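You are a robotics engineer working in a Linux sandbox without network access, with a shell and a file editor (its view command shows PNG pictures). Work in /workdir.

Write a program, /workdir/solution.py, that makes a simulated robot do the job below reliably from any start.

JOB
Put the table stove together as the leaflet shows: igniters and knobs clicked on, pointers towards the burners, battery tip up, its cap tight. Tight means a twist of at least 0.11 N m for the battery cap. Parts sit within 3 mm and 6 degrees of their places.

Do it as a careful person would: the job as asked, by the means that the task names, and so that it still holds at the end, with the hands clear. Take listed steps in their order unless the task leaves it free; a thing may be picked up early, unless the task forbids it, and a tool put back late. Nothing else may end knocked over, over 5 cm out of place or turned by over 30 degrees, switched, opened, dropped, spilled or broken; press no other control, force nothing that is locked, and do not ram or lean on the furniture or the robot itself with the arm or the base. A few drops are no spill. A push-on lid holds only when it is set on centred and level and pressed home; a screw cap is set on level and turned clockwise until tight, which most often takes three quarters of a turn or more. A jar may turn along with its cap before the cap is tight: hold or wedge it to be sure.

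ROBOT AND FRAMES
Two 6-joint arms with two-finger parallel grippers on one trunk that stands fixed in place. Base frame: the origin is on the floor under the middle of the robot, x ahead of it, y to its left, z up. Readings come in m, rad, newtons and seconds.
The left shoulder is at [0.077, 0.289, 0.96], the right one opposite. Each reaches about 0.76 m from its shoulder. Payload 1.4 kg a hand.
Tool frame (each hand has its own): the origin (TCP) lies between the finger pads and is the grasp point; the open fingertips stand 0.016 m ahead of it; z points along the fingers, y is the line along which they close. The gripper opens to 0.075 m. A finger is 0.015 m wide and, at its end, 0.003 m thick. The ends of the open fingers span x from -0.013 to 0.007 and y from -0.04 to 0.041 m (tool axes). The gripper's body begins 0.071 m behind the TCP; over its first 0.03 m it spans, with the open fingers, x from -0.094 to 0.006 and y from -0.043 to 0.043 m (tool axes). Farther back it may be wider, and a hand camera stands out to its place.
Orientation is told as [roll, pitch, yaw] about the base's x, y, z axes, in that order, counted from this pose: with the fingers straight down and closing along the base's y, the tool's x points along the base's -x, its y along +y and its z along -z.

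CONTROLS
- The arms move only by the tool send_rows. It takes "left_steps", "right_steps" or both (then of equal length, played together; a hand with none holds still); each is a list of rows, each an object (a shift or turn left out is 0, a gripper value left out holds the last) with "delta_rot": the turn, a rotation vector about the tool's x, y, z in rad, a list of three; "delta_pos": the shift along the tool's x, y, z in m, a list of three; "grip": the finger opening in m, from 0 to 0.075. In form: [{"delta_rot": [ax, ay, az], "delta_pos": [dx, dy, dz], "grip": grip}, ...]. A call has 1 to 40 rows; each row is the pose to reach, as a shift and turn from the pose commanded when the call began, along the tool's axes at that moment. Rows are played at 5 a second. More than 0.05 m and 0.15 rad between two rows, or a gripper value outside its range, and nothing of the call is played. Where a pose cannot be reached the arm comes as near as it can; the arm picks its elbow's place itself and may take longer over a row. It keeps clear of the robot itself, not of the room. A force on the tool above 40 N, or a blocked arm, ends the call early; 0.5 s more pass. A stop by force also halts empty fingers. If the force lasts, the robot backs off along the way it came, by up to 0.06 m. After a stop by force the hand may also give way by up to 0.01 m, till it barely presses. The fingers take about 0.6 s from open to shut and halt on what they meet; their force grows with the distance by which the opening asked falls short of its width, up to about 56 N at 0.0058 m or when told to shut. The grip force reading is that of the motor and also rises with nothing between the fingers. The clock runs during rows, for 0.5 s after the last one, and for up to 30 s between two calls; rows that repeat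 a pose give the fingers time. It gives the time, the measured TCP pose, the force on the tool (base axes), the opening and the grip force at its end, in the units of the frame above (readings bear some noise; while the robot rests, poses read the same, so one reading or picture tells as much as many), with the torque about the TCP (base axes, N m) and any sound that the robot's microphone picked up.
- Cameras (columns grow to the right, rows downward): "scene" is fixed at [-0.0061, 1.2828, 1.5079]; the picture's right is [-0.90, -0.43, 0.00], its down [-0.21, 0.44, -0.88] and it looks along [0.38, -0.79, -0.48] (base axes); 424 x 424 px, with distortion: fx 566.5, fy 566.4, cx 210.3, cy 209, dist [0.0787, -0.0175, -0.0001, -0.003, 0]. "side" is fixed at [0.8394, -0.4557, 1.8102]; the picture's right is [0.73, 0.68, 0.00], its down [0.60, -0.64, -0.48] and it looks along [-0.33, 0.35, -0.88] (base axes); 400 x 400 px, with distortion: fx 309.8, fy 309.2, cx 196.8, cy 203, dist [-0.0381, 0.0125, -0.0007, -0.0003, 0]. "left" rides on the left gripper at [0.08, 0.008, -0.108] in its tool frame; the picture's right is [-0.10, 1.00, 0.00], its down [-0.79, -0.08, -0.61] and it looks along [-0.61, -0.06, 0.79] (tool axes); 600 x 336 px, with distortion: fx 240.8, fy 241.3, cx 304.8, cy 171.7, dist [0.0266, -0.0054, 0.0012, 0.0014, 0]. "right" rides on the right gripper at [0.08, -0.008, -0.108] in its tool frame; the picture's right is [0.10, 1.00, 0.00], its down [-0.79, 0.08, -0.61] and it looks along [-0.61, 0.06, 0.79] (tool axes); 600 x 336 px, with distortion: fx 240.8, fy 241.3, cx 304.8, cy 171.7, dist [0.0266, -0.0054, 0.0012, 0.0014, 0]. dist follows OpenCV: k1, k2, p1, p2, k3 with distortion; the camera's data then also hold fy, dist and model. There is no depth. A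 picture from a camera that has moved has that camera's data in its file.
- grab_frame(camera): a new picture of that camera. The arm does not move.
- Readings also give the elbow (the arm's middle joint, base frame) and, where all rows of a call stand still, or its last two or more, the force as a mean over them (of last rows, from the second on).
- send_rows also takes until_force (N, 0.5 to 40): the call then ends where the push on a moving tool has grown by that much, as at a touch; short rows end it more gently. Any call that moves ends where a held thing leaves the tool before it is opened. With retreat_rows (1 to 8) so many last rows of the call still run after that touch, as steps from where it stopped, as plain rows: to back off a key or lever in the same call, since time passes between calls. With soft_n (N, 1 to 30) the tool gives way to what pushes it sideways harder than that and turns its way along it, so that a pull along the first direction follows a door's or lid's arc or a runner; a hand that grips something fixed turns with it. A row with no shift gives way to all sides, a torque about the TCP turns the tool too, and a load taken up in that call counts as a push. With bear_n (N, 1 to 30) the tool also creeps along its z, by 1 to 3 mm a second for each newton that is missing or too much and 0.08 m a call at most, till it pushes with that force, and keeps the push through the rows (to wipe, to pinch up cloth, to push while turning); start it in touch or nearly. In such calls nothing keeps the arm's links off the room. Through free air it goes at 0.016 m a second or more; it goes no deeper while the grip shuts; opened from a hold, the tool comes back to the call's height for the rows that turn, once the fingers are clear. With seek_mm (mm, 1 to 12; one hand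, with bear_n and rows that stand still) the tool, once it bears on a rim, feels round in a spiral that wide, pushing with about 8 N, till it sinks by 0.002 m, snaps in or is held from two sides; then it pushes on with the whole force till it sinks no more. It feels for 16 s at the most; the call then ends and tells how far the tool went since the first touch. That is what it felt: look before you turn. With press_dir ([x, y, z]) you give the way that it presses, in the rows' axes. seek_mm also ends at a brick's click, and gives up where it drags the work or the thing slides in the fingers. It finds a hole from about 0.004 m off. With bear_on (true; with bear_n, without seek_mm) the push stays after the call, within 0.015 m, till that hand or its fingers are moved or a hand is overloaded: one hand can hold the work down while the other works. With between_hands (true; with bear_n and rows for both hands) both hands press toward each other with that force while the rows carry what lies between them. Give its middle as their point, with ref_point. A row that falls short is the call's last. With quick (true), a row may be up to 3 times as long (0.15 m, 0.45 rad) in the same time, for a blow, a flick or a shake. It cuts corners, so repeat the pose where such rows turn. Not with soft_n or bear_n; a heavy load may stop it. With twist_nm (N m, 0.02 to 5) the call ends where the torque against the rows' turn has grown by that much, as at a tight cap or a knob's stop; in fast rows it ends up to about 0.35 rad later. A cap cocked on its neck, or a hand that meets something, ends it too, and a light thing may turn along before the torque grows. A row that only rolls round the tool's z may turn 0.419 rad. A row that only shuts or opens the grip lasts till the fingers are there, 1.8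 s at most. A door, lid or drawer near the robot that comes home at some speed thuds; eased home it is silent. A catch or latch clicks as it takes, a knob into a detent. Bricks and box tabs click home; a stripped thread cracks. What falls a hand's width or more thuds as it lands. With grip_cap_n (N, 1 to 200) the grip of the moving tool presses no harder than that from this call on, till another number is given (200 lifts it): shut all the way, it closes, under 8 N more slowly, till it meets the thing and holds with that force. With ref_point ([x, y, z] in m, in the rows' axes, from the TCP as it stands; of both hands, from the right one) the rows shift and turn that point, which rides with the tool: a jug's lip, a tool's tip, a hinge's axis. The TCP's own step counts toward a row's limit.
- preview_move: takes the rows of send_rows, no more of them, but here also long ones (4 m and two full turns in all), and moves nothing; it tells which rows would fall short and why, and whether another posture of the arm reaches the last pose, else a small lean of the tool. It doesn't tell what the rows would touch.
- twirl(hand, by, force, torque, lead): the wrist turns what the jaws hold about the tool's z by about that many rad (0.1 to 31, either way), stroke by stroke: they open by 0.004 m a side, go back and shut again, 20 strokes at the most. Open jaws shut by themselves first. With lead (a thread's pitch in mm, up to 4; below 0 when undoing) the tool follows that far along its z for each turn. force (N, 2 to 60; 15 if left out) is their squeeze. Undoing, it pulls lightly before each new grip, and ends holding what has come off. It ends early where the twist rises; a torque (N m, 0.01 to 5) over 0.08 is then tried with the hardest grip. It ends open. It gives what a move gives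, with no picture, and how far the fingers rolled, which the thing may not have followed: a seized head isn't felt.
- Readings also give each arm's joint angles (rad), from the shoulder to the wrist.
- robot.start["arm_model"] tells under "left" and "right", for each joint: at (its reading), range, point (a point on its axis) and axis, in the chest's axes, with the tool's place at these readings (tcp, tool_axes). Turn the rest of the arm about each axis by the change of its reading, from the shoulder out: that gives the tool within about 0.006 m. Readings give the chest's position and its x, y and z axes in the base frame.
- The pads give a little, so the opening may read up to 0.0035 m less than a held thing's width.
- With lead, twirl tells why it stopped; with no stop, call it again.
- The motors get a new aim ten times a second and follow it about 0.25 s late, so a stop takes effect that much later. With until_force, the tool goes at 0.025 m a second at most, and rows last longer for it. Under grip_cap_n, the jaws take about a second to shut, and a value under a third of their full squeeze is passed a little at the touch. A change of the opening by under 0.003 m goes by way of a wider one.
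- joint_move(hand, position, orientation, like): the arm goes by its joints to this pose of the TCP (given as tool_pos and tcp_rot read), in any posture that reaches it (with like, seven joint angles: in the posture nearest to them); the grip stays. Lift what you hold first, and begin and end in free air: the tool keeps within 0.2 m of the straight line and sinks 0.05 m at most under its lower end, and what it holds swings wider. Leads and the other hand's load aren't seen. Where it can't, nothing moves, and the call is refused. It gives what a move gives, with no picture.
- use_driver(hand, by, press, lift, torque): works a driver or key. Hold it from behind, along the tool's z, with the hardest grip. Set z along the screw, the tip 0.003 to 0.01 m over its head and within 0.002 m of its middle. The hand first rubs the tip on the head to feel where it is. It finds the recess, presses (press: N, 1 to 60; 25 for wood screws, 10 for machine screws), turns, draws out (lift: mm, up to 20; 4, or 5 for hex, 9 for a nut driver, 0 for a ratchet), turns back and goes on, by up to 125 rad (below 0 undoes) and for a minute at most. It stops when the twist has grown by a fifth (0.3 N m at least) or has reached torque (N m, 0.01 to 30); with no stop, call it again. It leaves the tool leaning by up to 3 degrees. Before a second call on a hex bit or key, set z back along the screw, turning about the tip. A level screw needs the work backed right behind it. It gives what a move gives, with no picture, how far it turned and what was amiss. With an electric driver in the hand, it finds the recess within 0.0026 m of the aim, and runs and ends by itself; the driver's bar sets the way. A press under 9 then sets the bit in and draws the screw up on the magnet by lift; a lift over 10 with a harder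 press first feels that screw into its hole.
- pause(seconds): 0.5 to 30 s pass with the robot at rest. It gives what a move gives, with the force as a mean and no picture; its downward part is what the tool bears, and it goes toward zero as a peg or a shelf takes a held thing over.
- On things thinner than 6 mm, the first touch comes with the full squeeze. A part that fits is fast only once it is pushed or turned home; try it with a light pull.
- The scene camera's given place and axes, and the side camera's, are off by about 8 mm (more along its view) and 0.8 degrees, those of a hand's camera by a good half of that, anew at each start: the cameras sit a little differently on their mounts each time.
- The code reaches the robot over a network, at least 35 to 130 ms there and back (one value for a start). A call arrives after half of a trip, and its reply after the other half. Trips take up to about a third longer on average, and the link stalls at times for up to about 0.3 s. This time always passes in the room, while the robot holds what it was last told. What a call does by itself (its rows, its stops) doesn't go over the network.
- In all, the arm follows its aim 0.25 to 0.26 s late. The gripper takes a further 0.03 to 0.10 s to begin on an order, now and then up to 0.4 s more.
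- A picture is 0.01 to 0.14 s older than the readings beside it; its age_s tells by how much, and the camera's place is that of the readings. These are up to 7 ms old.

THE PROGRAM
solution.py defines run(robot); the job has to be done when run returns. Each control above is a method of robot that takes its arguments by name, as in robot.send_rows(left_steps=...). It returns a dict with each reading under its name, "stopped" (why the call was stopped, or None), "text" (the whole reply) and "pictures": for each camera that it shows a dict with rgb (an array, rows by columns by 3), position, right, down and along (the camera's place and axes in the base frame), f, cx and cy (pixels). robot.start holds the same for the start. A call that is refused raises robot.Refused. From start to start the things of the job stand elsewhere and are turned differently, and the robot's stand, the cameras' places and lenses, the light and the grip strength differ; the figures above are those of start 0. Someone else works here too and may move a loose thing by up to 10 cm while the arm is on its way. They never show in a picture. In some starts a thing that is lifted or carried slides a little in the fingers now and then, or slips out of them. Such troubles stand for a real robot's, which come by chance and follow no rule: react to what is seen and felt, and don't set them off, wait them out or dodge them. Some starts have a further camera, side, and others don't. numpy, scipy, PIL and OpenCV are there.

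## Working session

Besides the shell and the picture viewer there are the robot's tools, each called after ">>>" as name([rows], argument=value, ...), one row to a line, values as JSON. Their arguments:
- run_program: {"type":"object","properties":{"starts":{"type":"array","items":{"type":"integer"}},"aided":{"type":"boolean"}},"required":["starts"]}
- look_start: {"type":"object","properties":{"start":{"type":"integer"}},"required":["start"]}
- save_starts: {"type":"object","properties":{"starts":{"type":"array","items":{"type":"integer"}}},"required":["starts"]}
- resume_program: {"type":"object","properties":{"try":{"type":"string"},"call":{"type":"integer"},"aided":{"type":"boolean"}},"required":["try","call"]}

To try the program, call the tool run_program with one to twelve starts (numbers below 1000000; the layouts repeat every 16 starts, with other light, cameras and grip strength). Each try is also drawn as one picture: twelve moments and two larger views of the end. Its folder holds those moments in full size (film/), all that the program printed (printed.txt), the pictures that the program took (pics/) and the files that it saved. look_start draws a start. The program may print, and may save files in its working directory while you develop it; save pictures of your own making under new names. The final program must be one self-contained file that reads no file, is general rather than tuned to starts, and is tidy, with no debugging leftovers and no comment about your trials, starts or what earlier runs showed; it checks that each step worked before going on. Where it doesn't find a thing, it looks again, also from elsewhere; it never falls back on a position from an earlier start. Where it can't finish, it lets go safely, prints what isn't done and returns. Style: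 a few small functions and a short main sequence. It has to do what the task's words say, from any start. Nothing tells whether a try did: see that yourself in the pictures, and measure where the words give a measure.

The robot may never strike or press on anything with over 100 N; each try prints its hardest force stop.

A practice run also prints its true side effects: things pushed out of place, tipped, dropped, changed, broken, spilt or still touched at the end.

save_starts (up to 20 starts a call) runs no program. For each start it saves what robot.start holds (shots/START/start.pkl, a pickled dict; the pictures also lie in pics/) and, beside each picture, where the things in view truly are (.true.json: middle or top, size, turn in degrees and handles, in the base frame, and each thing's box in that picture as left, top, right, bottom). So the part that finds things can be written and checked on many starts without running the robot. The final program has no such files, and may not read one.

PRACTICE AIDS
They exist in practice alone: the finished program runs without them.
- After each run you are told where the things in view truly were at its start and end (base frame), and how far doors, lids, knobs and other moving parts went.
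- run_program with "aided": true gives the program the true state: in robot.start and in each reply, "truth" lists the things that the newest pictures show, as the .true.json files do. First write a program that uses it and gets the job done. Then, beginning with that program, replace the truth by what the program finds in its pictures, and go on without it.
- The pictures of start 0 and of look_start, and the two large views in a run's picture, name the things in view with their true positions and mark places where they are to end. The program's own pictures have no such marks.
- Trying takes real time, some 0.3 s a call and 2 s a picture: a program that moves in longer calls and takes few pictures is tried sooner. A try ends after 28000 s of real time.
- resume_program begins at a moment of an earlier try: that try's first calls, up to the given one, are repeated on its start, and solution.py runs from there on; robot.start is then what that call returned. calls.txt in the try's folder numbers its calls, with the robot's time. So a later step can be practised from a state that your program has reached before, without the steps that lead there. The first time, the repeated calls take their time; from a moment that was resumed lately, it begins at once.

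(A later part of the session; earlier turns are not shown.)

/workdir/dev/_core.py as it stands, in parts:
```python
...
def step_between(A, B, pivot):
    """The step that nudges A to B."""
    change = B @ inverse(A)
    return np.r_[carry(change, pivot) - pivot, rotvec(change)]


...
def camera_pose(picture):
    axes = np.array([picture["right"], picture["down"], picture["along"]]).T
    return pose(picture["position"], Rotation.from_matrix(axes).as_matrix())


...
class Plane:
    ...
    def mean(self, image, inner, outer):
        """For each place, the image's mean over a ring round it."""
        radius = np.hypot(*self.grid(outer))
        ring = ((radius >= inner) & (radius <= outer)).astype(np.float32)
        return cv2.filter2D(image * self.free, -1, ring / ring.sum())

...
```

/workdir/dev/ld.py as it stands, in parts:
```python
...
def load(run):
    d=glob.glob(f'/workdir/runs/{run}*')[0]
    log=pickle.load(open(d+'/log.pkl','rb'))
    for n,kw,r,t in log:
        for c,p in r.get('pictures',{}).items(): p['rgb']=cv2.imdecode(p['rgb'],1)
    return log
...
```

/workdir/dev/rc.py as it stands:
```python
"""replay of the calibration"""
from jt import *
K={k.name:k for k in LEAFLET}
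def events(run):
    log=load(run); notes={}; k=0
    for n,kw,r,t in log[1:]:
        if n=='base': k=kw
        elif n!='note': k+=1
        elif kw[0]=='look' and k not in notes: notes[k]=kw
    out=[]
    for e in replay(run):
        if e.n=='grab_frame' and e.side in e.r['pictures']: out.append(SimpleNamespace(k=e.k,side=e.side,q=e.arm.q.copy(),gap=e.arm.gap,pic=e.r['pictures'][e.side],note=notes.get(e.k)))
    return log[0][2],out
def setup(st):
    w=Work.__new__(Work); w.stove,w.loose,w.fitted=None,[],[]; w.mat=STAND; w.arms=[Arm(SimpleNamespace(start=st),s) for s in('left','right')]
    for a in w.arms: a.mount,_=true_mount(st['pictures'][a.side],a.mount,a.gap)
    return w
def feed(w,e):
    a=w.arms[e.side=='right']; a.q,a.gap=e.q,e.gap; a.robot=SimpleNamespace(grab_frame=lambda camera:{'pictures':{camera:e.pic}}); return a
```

```bash
cd /workdir; for s in 95 111 47; do echo "#### $s"; grep -v "  stove" runs/012_start$s/trace.txt | grep -v "  appr\|  recheck" | sed -n '/== 17/,$p' | cut -c1-175; done; cat > dev/t5.py <<'E'
from rc import *
log=[x for x in load('012_start127')[1:] if x[0]!='note']; P=[(k+1,x[2]['pictures']['right']) for k,x in enumerate(log) if x[0]=='grab_frame']
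for i in range(0,len(P),3):
    g=[p['rgb'][20:130,150:450].mean(-1).astype(np.float32) for k,p in P[i:i+3]]; C=[camera_pose(p) for k,p in P[i:i+3]]
    print(P[i][0],[np.round(cv2.phaseCorrelate(x,g[2])[0],1) for x in g[:2]],[ (step_between(c,C[2],c[:3,3])*1e3).round(0) for c in C[:1]],[p['age_s'] for k,p in P[i:i+3]])
E
python dev/t5.py
```

```text
#### 95
79 == 17 battery cap cpu 21
83  inspect True 0.73 moved -0.9 -1.2 1.2 at 276.4 -371.1 750.5 tilt 0
92  picked right z 750.1 pitch 5 gap 31.4
94   load 0.78 sur 0.8 step 0.2 0.8 0.3 at -1.0 1.2 44.2 tilt 1.0 gap 31.4
96   load 0.78 sur 0.8 step 0.2 0.8 0.3 at 2.2 1.5 35.0 tilt 0.9 gap 31.4
98   load 0.78 sur 0.8 step 0.2 0.8 0.3 at -0.5 0.7 18.1 tilt 0.3 gap 31.6
101   send {'bear_n': 6} t195 F -0.2 0.9 10.1 Mz -0.06   []
102   load 0.77 sur 1.0 step 0.2 0.8 0.4 at -0.3 -0.0 2.8 tilt 1.2 gap 31.6
104   send {'bear_n': 4, 'twist_nm': 0.25} t200 F 4.4 4.5 8.1 Mz 0.05   []
105   load 0.79 sur 1.5 step 0.7 -0.6 0.3 at 0.1 -0.5 1.6 tilt 1.5 gap 31.5
111   send {'bear_n': 4, 'twist_nm': 0.25} t214 F 4.1 6.1 7.2 Mz 0.08   []
112   load 0.76 sur 1.8 step 1.0 -0.8 0.2 at -0.4 0.2 1.6 tilt 1.5 gap 31.7
118   send {'bear_n': 4, 'twist_nm': 0.25} t228 F 3.8 4.4 7.0 Mz 0.06   []
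119   load 0.84 sur 1.0 step 1.0 -0.7 -1.9 at 0.1 -0.4 0.4 tilt 2.1 gap 31.6 SLID
125   send {'bear_n': 4, 'twist_nm': 0.25} t243 F 3.4 5.1 7.0 Mz 0.03   []
126   load 0.80 sur 0.8 step 0.1 -0.1 -0.4 at -0.2 -0.3 0.4 tilt 2.5 gap 31.8
133   send {'bear_n': 4, 'twist_nm': 0.25} t260 F 3.9 4.8 6.6 Mz 0.06   []
134   load 0.81 sur 1.0 step -0.2 0.1 -0.7 at -0.3 -0.1 -0.2 tilt 2.5 gap 31.7
141   send {'bear_n': 4, 'twist_nm': 0.25} t277 F 2.5 4.9 7.4 Mz 0.04   []
142   load 0.81 sur 1.6 step -0.7 0.5 -1.1 at -0.5 0.2 -0.1 tilt 2.3 gap 31.6
149   send {'bear_n': 4, 'twist_nm': 0.25} t294 F 3.1 4.2 8.3 Mz 0.11   []
150   load 0.84 sur 1.3 step -0.7 0.4 -1.0 at -0.2 0.0 -1.2 tilt 2.4 gap 31.5
156   send {'bear_n': 4, 'twist_nm': 0.25} t309 F 3.6 4.2 7.3 Mz 0.06   []
157   load 0.79 sur 1.1 step -0.2 0.1 -0.7 at -0.4 -0.1 -1.5 tilt 2.6 gap 31.6
167  sits True 0.94 -0.5 -1.0 -0.4 tilt 1.5 droop -0.8 -11.2 -4.2 0.0 -0.4 -0.1
#### 111
54 == 17 battery cap cpu 20
58  inspect True 0.72 moved -0.3 -0.3 -0.6 at 277.6 -372.6 748.9 tilt 0
67  picked right z 748.9 pitch 5 gap 31.6
69   load 0.75 sur 1.7 step 0.4 1.7 0.9 at 0.7 4.3 43.5 tilt 1.9 gap 31.6
71   load 0.73 sur 1.6 step 0.4 1.6 0.9 at 0.2 1.4 33.2 tilt 0.3 gap 31.6
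74   load 0.73 sur 1.6 step 0.4 1.6 0.9 at -0.3 -0.8 18.0 tilt 0.3 gap 31.6
77   send {'bear_n': 6} t154 F 0.4 0.8 9.1 Mz -0.04   []
78   load 0.69 sur 1.7 step 0.4 1.4 0.9 at -0.4 0.1 2.4 tilt 0.9 gap 31.6
80   send {'bear_n': 4, 'twist_nm': 0.12} t161 F 4.0 3.5 7.9 Mz 0.09   []
81   load 0.71 sur 2.1 step 1.2 -1.0 0.9 at 0.3 -0.5 1.0 tilt 1.2 gap 31.6
87   send {'bear_n': 4, 'twist_nm': 0.12} t177 F 3.7 3.3 7.3 Mz 0.10   []
88   load 0.68 sur 1.9 step 0.7 -0.7 0.1 at -0.3 0.0 1.6 tilt 1.4 gap 31.6
94   send {'bear_n': 4, 'twist_nm': 0.12} t193 F 2.9 4.4 7.6 Mz 0.08   []
95   load 0.73 sur 1.8 step -0.1 -0.0 -0.7 at -0.4 0.2 1.2 tilt 1.9 gap 31.9
103   send {'bear_n': 4, 'twist_nm': 0.12} t213 F 5.1 5.9 7.3 Mz 0.06   []
104   load 0.77 sur 1.1 step 1.5 -1.3 -1.3 at 0.2 -0.5 -0.1 tilt 2.6 gap 31.5 SLID
111   send {'bear_n': 4, 'twist_nm': 0.12} t230 F 2.7 2.5 8.1 Mz 0.07   []
112   load 0.78 sur 1.0 step -0.7 0.6 -0.6 at 0.7 -0.6 -1.2 tilt 2.9 gap 31.5
118   send {'bear_n': 4, 'twist_nm': 0.12} t246 F 3.9 4.4 7.8 Mz 0.08   []
119   load 0.79 sur 1.6 step -1.0 0.8 -1.1 at 0.1 -0.2 -0.9 tilt 3.0 gap 31.5
125   send {'bear_n': 4, 'twist_nm': 0.12} t261 F 3.6 4.0 7.4 Mz 0.07   []
126   load 0.78 sur 1.6 step -1.1 0.9 -1.1 at 0.6 -0.4 -2.2 tilt 2.7 gap 31.7
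132   send {'bear_n': 4, 'twist_nm': 0.12} t275 F 3.0 3.2 7.9 Mz 0.05   []
133   load 0.78 sur 1.7 step -0.9 0.7 -1.1 at -0.0 -0.1 -1.9 tilt 3.2 gap 32.1
141  sits True 0.91 -0.5 -0.9 -0.5 tilt 1.7 droop -1.8 -10.1 -4.6 -0.3 -2.2 -0.6
#### 47
92 == 17 battery cap cpu 23
96  inspect True 0.73 moved -0.3 -0.8 0.6 at 278.3 -373.8 750.1 tilt 0
106  picked right z 749.6 pitch 5 gap 31.3
108   load 0.74 sur 0.4 step 0.0 0.3 -0.0 at -1.0 0.8 44.7 tilt 1.2 gap 31.3
110   load 0.76 sur 0.5 step 0.0 0.3 -0.0 at 2.4 1.4 33.5 tilt 0.8 gap 31.3
114   load 0.74 sur 0.5 step -0.0 0.3 0.0 at 0.1 1.4 18.6 tilt 0.4 gap 31.3
117   send {'bear_n': 6} t237 F -0.7 1.2 8.3 Mz -0.08   []
118   load 0.75 sur 0.8 step -0.0 0.2 0.0 at -0.1 0.2 2.5 tilt 1.1 gap 31.3
120   send {'bear_n': 4, 'twist_nm': 0.5} t242 F 4.2 4.0 8.0 Mz 0.08   []
121   load 0.78 sur 1.3 step 0.3 -0.2 0.0 at -0.1 -0.8 1.5 tilt 1.4 gap 31.3
127   send {'bear_n': 4, 'twist_nm': 0.5} t256 F 3.2 3.7 7.3 Mz 0.06   []
128   load 0.76 sur 1.7 step 0.6 -0.6 0.1 at -0.5 -0.4 1.3 tilt 1.4 gap 31.8
135   send {'bear_n': 4, 'twist_nm': 0.5} t273 F 3.7 4.3 7.6 Mz 0.08   []
136   load 0.76 sur 1.7 step 0.1 0.1 -0.5 at -0.6 0.0 1.3 tilt 1.7 gap 31.7
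142   send {'bear_n': 4, 'twist_nm': 0.5} t288 F 3.8 4.2 7.2 Mz 0.07   []
143   load 0.76 sur 2.4 step -0.6 1.1 -1.5 at -0.9 0.3 1.3 tilt 1.7 gap 31.9
150   send {'bear_n': 4, 'twist_nm': 0.5} t305 F 2.7 4.7 8.7 Mz 0.07   []
151   load 0.73 sur 2.4 step -0.4 0.7 -1.5 at -1.1 0.7 1.5 tilt 1.9 gap 31.7
159   send {'bear_n': 4, 'twist_nm': 0.5} t325 F 5.7 4.5 6.6 Mz 0.06   []
160   load 0.83 sur 1.3 step 0.8 -0.7 -2.9 at -0.3 -0.3 -1.0 tilt 2.5 gap 31.5 SLID
167   send {'bear_n': 4, 'twist_nm': 0.5} t342 F 2.6 3.7 6.2 Mz 0.04   []
168   load 0.84 sur 1.1 step -0.6 0.9 -0.7 at 0.1 -0.8 -2.3 tilt 2.6 gap 31.9
176   send {'bear_n': 4, 'twist_nm': 0.5} t362 F 3.4 2.8 7.9 Mz 0.09   []
177   load 0.84 sur 2.5 step -1.2 1.8 -1.7 at -0.5 -0.1 -1.5 tilt 2.8 gap 31.9
184  sits True 0.91 -0.8 -0.7 -0.5 tilt 1.6 droop -1.4 -13.7 -1.9 -1.4 2.2 2.3
5 [array([0.1, 0.9]), array([0.1, 0.4])] [array([-0., -0.,  0., -1.,  1., -1.])] [0.109, 0.102, 0.084]
10 [array([-1.3, 12.3]), array([-1.1,  9.5])] [array([ 0., -0., -1., -1.,  2., -0.])] [0.111, 0.105, 0.087]
16 [array([ 0. , -0.2]), array([ 0. , -0.1])] [array([ 0.,  0.,  0.,  0., -0.,  0.])] [0.095, 0.088, 0.094]
22 [array([-0. ,  0.1]), array([-0. ,  0.1])] [array([-0., -0.,  0., -0.,  0., -0.])] [0.092, 0.085, 0.101]
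28 [array([ 0.1, -0.1]), array([ 0.1, -0.1])] [array([ 0.,  0.,  0.,  0., -0.,  0.])] [0.096, 0.089, 0.106]
34 [array([-0. ,  0.1]), array([-0. ,  0.1])] [array([ 0., -0.,  0., -0.,  0., -0.])] [0.101, 0.104, 0.11]
```

```bash
cd /workdir && cat > dev/t5.py <<'E'
from rc import *
log=[x for x in load('012_start95')[1:] if x[0]!='note']
for k in range(99,124):
    n,kw,r,t=log[k-1]
    if 'time' in r: print(k,n[:5],len(kw.get('right_steps',[])),r['time'],r['right_joint angles'][-1],np.round(np.array(r['right_tool_pos'])*1e3,1),r['right_finger_gap'],r['right_grasp_force'],r['right_moment'])
print(log[102][2]['text'][-600:])
E
python dev/t5.py; H=60 S=400 python dev/lk.py 012_start95:98,102,105,112,126,142,157,167
```

```text
99 send_ 10 192.3 -0.604 [383.9 -60.2 841.6] 0.0316 59.8 [-0.08, 0.04, -0.06]
100 send_ 9 194.7 -0.606 [383.7 -60.4 832.8] 0.0316 60.4 [-0.13, -0.23, -0.06]
101 joint 0 195.5 -0.606 [383.5 -60.4 834.5] 0.0316 59.8 [-0.07, -0.06, 0.02]
103 send_ 18 199.9 1.255 [386.8 -62.4 834.1] 0.0315 60.0 [-0.7, 0.33, 0.05]
104 joint 0 200.7 1.258 [386.4 -61.9 834.9] 0.0315 59.7 [-0.55, 0.24, -0.01]
106 send_ 1 201.8 1.257 [386.4 -62.  835. ] 0.0444 0.0 [0.01, 0.03, -0.01]
107 send_ 17 205.8 -0.597 [380.7 -59.9 832.8] 0.0444 0.1 [-0.09, 0.02, -0.07]
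108 send_ 11 208.6 -0.606 [383.  -61.7 834. ] 0.0444 0.0 [-0.08, 0.04, -0.07]
109 send_ 1 209.6 -0.607 [383.3 -61.7 834. ] 0.0316 60.2 [-0.1, 0.01, -0.06]
110 send_ 18 213.9 1.25 [386.3 -61.9 834.4] 0.0317 60.6 [-0.75, 0.41, 0.08]
111 joint 0 214.7 1.255 [385.6 -61.2 835.1] 0.0317 60.1 [-0.59, 0.33, 0.04]
113 send_ 1 215.9 1.253 [385.5 -61.1 835.1] 0.0457 0.0 [-0.02, 0.02, -0.04]
114 send_ 17 219.9 -0.599 [380.8 -59.4 833.3] 0.0457 0.2 [-0.11, 0.05, -0.07]
115 send_ 11 222.7 -0.606 [382.3 -60.8 834.9] 0.0457 0.1 [-0.09, 0.0, -0.09]
116 send_ 1 223.6 -0.609 [383.3 -61.1 835. ] 0.0316 60.1 [-0.14, 0.16, -0.02]
117 send_ 18 227.8 1.25 [386.7 -62.2 835.3] 0.0316 59.9 [-0.6, 0.28, 0.06]
118 joint 0 228.6 1.255 [385.9 -61.8 835.9] 0.0316 60.4 [-0.34, 0.0, -0.04]
120 send_ 1 229.8 1.255 [386.  -61.8 836.1] 0.0446 0.1 [0.0, 0.01, -0.04]
121 send_ 17 233.8 -0.595 [380.6 -60.8 833.7] 0.0446 0.1 [-0.06, 0.03, -0.08]
122 send_ 11 236.6 -0.602 [383.2 -61.8 835. ] 0.0446 0.0 [-0.1, -0.02, -0.06]
123 send_ 1 237.6 -0.606 [383.2 -62.  834.8] 0.0317 59.9 [-0.07, -0.05, -0.04]
t_grasp_force: 0.0
left_joint angles: [-0.78, 0.042, 0.0, 1.653, 1.395, 1.573, -0.007]
left_elbow: [0.0841, 0.3201, 1.2198]
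right_tool_pos: [0.3868, -0.0624, 0.8341]
right_tcp_rot: [0.085, -0.082, -0.714]
right_ft_force: [4.4, 4.5, 8.1]
right_moment: [-0.7, 0.33, 0.05]
right_finger_gap: 0.0315
right_grasp_force: 60.0
right_joint angles: [0.546, 0.567, 0.0, 1.679, 0.789, 1.621, 1.255]
right_elbow: [0.199, -0.2163, 1.1813]
right joints allow a turn about the tool's z of: [0.698, -3.491]
chest position: [0.0, 0.0, 0.96]
chest axes: [[1.0, 0.0, 0.0001], [0.0, 1.0, -0.0001], [-0.0001, 0.0001, 1.0]]
```

View /workdir/v/a.png

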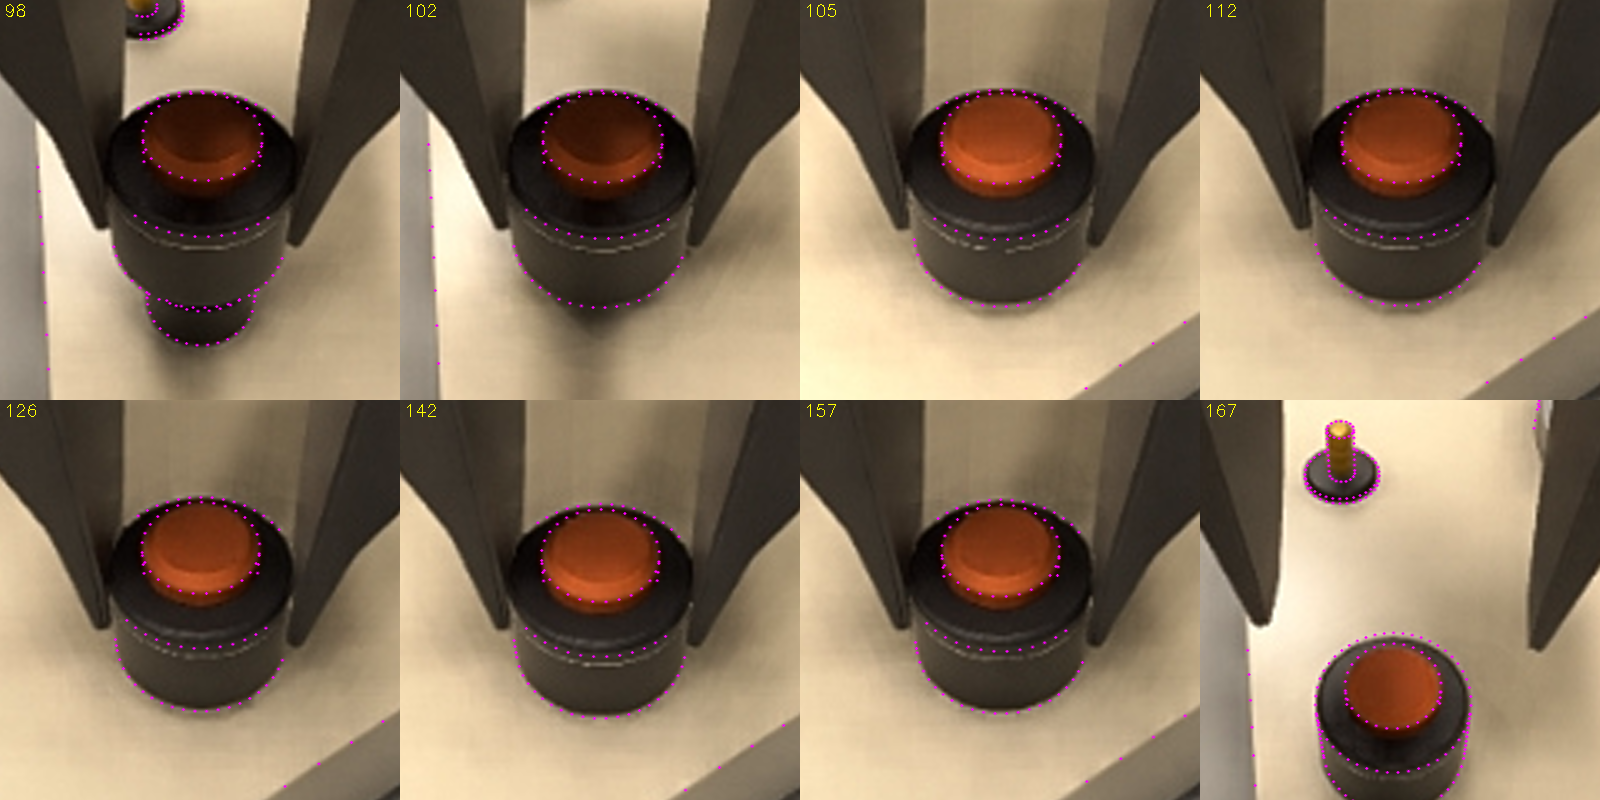

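```bash
cd /workdir; wc -l src/* dev/*.py
```

```text
    96 src/10_geometry.py
    80 src/20_shapes.py
    76 src/25_things.py
   196 src/30_vision.py
   208 src/35_finding.py
    67 src/40_hand.py
   228 src/50_arm.py
    82 src/60_scene.py
    87 src/70_plan.py
   318 src/80_work.py
  1438 dev/_core.py
    11 dev/a1.py
    13 dev/a2.py
     9 dev/a3.py
    11 dev/a4.py
    12 dev/a5.py
    28 dev/ba.py
    23 dev/ba2.py
    22 dev/base.py
     7 dev/build.py
    18 dev/cal2.py
    28 dev/cal3.py
    35 dev/calib0.py
    24 dev/calib1.py
    51 dev/col.py
     6 dev/crop.py
    28 dev/det.py
    20 dev/dv.py
    18 dev/fake.py
    48 dev/fing.py
    21 dev/jt.py
    28 dev/kin.py
    15 dev/ld.py
    30 dev/lk.py
    15 dev/logw.py
    61 dev/parts_ba.py
    36 dev/parts_ba2.py
    28 dev/plan_test.py
    18 dev/play.py
    19 dev/rc.py
    19 dev/reach.py
    65 dev/run_dev.py
    53 dev/run_exp1.py
    26 dev/run_rep.py
    40 dev/run_survey.py
    11 dev/sh.py
    16 dev/shp.py
    43 dev/stove_ba.py
    18 dev/sv.py
    11 dev/t.py
    14 dev/t1.py
    13 dev/t2.py
    15 dev/t3.py
    33 dev/t4.py
     6 dev/t5.py
    86 dev/vis0.py
    10 dev/x1.py
  4038 total
```

```bash
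cd /workdir; cat src/10_geometry.py src/20_shapes.py src/25_things.py
```

```text
import contextlib
import functools
import itertools
from types import SimpleNamespace

import cv2
import numpy as np
from scipy.linalg import block_diag
from scipy.spatial.transform import Rotation

MM = 0.001
DEG = np.pi / 180
AHEAD, LEFT, UP = np.eye(3)
FINGERS_DOWN = np.diag([-1.0, 1.0, -1.0, 1.0])


# ---------------------------------------------------------------- poses (4 x 4 matrices)

def pose(at=(0, 0, 0), turn=(0, 0, 0)):
    T = np.eye(4)
    T[:3, :3] = cv2.Rodrigues(np.array(turn, float))[0] if np.ndim(turn) == 1 else turn
    T[:3, 3] = at
    return T


def turns(axis, angles):
    """One pose for each angle about the axis."""
    T = np.tile(np.eye(4), (len(angles), 1, 1))
    T[:, :3, :3] = Rotation.from_rotvec(np.outer(angles, axis)).as_matrix()
    return T


def rotvec(T):
    return Rotation.from_matrix(T[..., :3, :3]).as_rotvec()


def inverse(T):
    return np.linalg.inv(T)


def carry(T, points):
    return np.asarray(points, float) @ np.swapaxes(T[..., :3, :3], -1, -2) + (
        T[:3, 3] if T.ndim == 2 else T[..., None, :3, 3])


def nudged(T, step, pivot):
    """T after a shift (step[:3]) and a turn (step[3:]) about the pivot."""
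    return pose(pivot + step[:3], step[3:]) @ pose(-pivot) @ T


def step_between(A, B, pivot):
    """The step that nudges A to B."""
    change = B @ inverse(A)
    return np.r_[carry(change, pivot) - pivot, rotvec(change)]


def lever(arm):
    """Turns a step about some point into the same step about that point plus arm."""
    M = np.eye(6)
    M[:3, 3:] = np.cross(np.eye(3), arm).T
    return M


def both_axes(T):
    return np.kron(np.eye(2), T[:3, :3])


def spread(shift_mm, turn_deg):
    """The covariance of a step."""
    return np.diag(np.r_[np.ones(3) * shift_mm * MM, np.ones(3) * turn_deg * DEG] ** 2)


def norm(v):
    return np.linalg.norm(v, axis=-1)


def unit(v):
    return v / np.maximum(norm(v), 1e-12)[..., None]


def wrapped(angle, period=2 * np.pi):
    return (angle + period / 2) % period - period / 2


def tilt_of(T):
    return np.arccos(np.clip(T[2, 2], -1, 1))


def yaw_of(T):
    return np.arctan2(T[1, 0] - T[0, 1], T[0, 0] + T[1, 1])


def upright(T):
    return pose(T[:3, 3], UP * yaw_of(T))


# ---------------------------------------------------------------- shapes

class Shape:
    """A rigid thing made of discs (inner and outer radius, bottom, top[, x, y]) and bars (two corners), in mm.

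    Of a dark thing only the outline shows. Edges below `lowest` are not looked for.
    """

    def __init__(self, discs=(), bars=(), dark=False, lowest=-1000):
        self.discs = np.array([(*disc, 0, 0)[:6] for disc in discs], float).reshape(-1, 6) * MM
        self.bars = np.sort(np.array(bars, float).reshape(-1, 2, 3), axis=1) * MM
        self.dark = dark
        edges = np.concatenate([*self.rims(), *self.bar_edges()])
        self.radius, (self.bottom, self.top) = norm(edges[:, 0, :2]).max(), np.percentile(edges[:, 0, 2], (0, 100))
        edges = edges[(edges[:, 0, 2] >= lowest * MM) & (self.distance(edges[:, 0]) > -0.2 * MM)]
        self.points, self.steps, self.faces = edges[:, 0], edges[:, 1], edges[:, 2:]
        self.walls = np.array([(x, y, r, z0 + (z1 - z0) * (k + 0.5) / n, (z1 - z0) / n, side)
                               for _, r, z0, z1, x, y in self.discs for n in [int((z1 - z0) / (2 * MM))]
                               for k in range(n) for side in (-1, 1)]).reshape(-1, 6)

    def rims(self):
        """Points on the discs' edges, each with its step along the edge and the normals of its two faces."""
        for inner, outer, bottom, top, x, y in self.discs:
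            for (r, out), (z, up) in itertools.product(((outer, 1), (inner, -1)), ((bottom, -1), (top, 1))):
                if r > 0:
                    n = int(np.clip(r / MM * 3, 16, 84))
                    radial = turns(UP, (np.arange(n) + 0.5) * 2 * np.pi / n)[:, :3, 0]
                    yield np.stack([[x, y, z] + r * radial, np.cross(UP, radial) * 2 * np.pi * r / n,
                                    out * radial, up * UP + 0 * radial], 1)

    def bar_edges(self):
        for corners, i, a, b in itertools.product(self.bars, range(3), (0, 1), (0, 1)):
            j, k = (i + 1) % 3, (i + 2) % 3
            n = int(np.clip((corners[1, i] - corners[0, i]) / (4 * MM), 1, 50))
            edge = np.zeros((n, 4, 3))
            edge[:, 1, i] = (corners[1, i] - corners[0, i]) / n
            edge[:, 0, i] = corners[0, i] + (np.arange(n) + 0.5) * edge[:, 1, i]
            edge[:, 0, j], edge[:, 0, k] = corners[a, j], corners[b, k]
            edge[:, 2, j], edge[:, 3, k] = 2 * a - 1, 2 * b - 1
            yield edge

    def edges(self, eye):
        """The edge points that face the eye, with their steps along the edge and their outward directions."""
        facing = np.einsum("nfi,ni->nf", self.faces, eye - self.points) > 0
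        shown = facing.sum(1) == 1 if self.dark else facing.any(1)
        x, y, r, z, height, side = self.walls.T
        angle = np.arctan2(eye[1] - y, eye[0] - x)
        angle += side * np.arccos(np.minimum(r / (np.hypot(eye[0] - x, eye[1] - y) + 1e-9), 1))
        radial = np.c_[np.cos(angle), np.sin(angle), 0 * angle]
        edges = np.stack([np.vstack([self.points[shown], np.c_[x, y, z] + r[:, None] * radial]),
                          np.vstack([self.steps[shown], np.outer(height, UP)]),
                          np.vstack([self.faces[shown].sum(1), radial])])
        return edges[:, ~self.hides(2 * edges[0] - eye, eye)] if self.dark else edges

    def hides(self, points, eye, skin=0.3 * MM):
        """Whether the shape stands between each point and the eye."""
        ray = (eye - points + 1e-9)[:, None]
        inner, outer, bottom, top = self.discs.T[:4]
        a, b = ((z - points[:, 2:]) / ray[..., 2] for z in (bottom + skin, top - skin))
        enter, leave = np.maximum(np.minimum(a, b), 0), np.minimum(np.maximum(a, b), 1)
        offset, flat = points[:, None, :2] - self.discs[:, 4:], ray[..., :2]
        nearest = np.clip(-(offset * flat).sum(-1) / (flat ** 2).sum(-1), enter, leave)
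        near, first, last = (norm(offset + t[..., None] * flat) for t in (nearest, enter, leave))
        hidden = ((enter < leave) & (near < outer - skin) & (np.maximum(first, last) > inner + skin)).any(1)
        a, b = (self.bars[:, 0] + skin - points[:, None]) / ray, (self.bars[:, 1] - skin - points[:, None]) / ray
        enter, leave = np.minimum(a, b).max(-1), np.maximum(a, b).min(-1)
        return hidden | (np.maximum(enter, 0) < np.minimum(leave, 1)).any(1)

    def distance(self, points):
        """From each point to the shape; below zero inside it."""
        def outside(gaps):
            return norm(np.maximum(gaps, 0)) + np.minimum(gaps.max(-1), 0)

        inner, outer, bottom, top = self.discs.T[:4]
        r, z = norm(points[:, None, :2] - self.discs[:, 4:]), points[:, 2:]
        gaps = np.stack([np.maximum(r - outer, np.where(inner > 0, inner - r, -1)), np.maximum(bottom - z, z - top)], -1)
        bar_gaps = np.maximum(self.bars[:, 0] - points[:, None], points[:, None] - self.bars[:, 1])
        return np.hstack([outside(gaps), outside(bar_gaps)]).min(1)


# ---------------------------------------------------------------- the stove and its parts (in mm)

# The stove's frame: the middle of its top plate, x from the knobs to the burners, the large burner at +y.
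TABLE_Z, MAT_Z, PLATE_Z = 0.74, 0.75, 0.805
SEAT_X, KNOB_X, SIDE_Y, SEAT_TOP = 31.4, -77.3, 95.9, 11.4
STOVE = Shape(
    [disc for y, r, pin in ((SIDE_Y, 44.25, 37), (-SIDE_Y, 37.25, 30)) for disc in (
        (14.5, r, 0, SEAT_TOP, SEAT_X, y), (0, 2.1, SEAT_TOP, 20, SEAT_X - pin, y),
        (0, 11.6, 0, 2, KNOB_X, y), (0, 4, 2, 19.3, KNOB_X, y))] + [(8, 11.3, 0, 13.2, KNOB_X, 0)],
    [((-109.8, -190, -55), (109.8, 190, 0))], lowest=-1)


class Kind:
    """A sort of part.

    paint: rings (colour, inner and outer radius, height) by which it is known; the first one is searched for.
    seats: where parts of this sort belong on the stove; sink: how far they go down from the first touch.
    width and tip: what the fingers span, and how high over the part's foot their tips stay.
    offsets: where the fingers hold it, from its axis; folds: in how many turns it looks the same (0: in all).
    """

    def __init__(self, name, shape, paint, seats, sink, width, tip, offsets=((0, 0),), folds=0, yaw=0, press=0):
        self.name, self.shape, self.paint, self.folds, self.press = name, shape, paint, folds, press
        self.seats = [pose(np.array(seat) * MM, UP * yaw * DEG) for seat in seats]
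        self.sink, self.width, self.tip, self.offsets = sink * MM, width * MM, tip * MM, np.array(offsets) * MM
        self.slender = shape.top > 3 * shape.radius


def spill_ring(size, r, y):
    rim = r * 8 / 7 + 32.85
    return Kind(size + " spill ring", Shape([(rim - 1.3, rim, 0, 12.5), (r + 16, rim - 0.5, 0, 0.6)]),
                [("grey", r + 18, rim - 4, 12.5)], [(SEAT_X, y, 0)], SEAT_TOP, 4.5, 4, [(0, rim - 1.5), (0, 1.5 - rim)])


def burner_base(size, r, y):
    return Kind(size + " burner base", Shape([(8, r, 10, 18.6), (8, r - 6.8, 18, 22), (8, 14, 0, 10.5)]),
                [("dark", 0, 6, 22), ("grey", 10, r - 8, 22)], [(SEAT_X, y, 2.5)], 9, 2 * r, 11.5)


def flame_ring(size, r, y):
    return Kind(size + " flame ring", Shape([(r - 5.1, r, 0, 11.6)]),
                [("brass", r - 4.5, r - 0.5, 11.6)], [(SEAT_X, y, 21)], 3.5, 2 * r, 3)


def burner_cap(size, r, y):
    return Kind(size + " burner cap", Shape([(0, r + 0.8, 4.8, 10.5), (0, r - 7, 0, 9), (0, r * 0.64, 6, 13.5)], dark=True, lowest=4),
                [("dark", 0, r - 1, 13.5)], [(SEAT_X, y, 27)], 5.5, 2 * r + 2, 3.5)


def pan_support(size, r, y):
    ring, tip = r * 8 / 7 + 40.35, r - 3.5
    bars = [bar for R in turns(UP, np.arange(4) * np.pi / 2)[:, :3, :3] for bar in (
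        (R @ [ring - 5.9, -2.6, 4], R @ [ring - 0.5, 2.6, 55]), (R @ [tip, -2.8, 47], R @ [ring - 5, 2.8, 55]))]
    return Kind(size + " pan support", Shape([(ring - 6.25, ring, 0, 10)], bars, dark=True),
                [("dark", ring - 5.5, ring - 1, 10)], [(SEAT_X, y, 0)], 12.5, 6.5, 44,
                [(tip + 15, 0), (-tip - 15, 0), (8 - ring, 0)], folds=4, yaw=45)


def for_both_burners(make):
    return make("large", 29, SIDE_Y), make("small", 22, -SIDE_Y)


IGNITER = Kind("igniter", Shape([(0, 6, 0, 20.2), (0, 4.4, 19, 22.4)]), [("white", 2, 4, 22.4)],
               [(SEAT_X - 37, SIDE_Y, SEAT_TOP), (SEAT_X - 30, -SIDE_Y, SEAT_TOP)], 8.6, 12, 6, press=20)
COLLAR = Kind("knob collar", Shape([(12.2, 22, 0, 8.2)]), [("red", 13.5, 20.5, 8.2)],
              [(KNOB_X, SIDE_Y, 0), (KNOB_X, -SIDE_Y, 0)], 2, 44, 2)
KNOB = Kind("knob", Shape([(0, 17, 0, 15), (0, 15.7, 14, 22)], dark=True), [("dark", 0, 14, 22), ("dark", 17, 17, 12)],
            [(KNOB_X, SIDE_Y, 9), (KNOB_X, -SIDE_Y, 9)], 10.5, 34, 6, folds=1, press=20)
BATTERY = Kind("battery", Shape([(0, 7, 0, 35), (0, 7, 35, 49)]), [("green", 7, 7, 20), ("green", 7, 7, 30), ("grey", 7, 7, 42)],
               [(KNOB_X, 0, -33)], 46, 14, 37)
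BATTERY_CAP = Kind("battery cap", Shape([(0, 16.5, 0, 21.4), (0, 9.9, 20, 27.3)]), [("orange", 0, 8, 27.3), ("dark", 16.5, 16.5, 14)],
                   [(KNOB_X, 0, 4)], 13, 33, 7)
LEAFLET = (*for_both_burners(spill_ring), IGNITER, *for_both_burners(burner_base), *for_both_burners(flame_ring),
           *for_both_burners(burner_cap), *for_both_burners(pan_support), COLLAR, KNOB, BATTERY, BATTERY_CAP)
```

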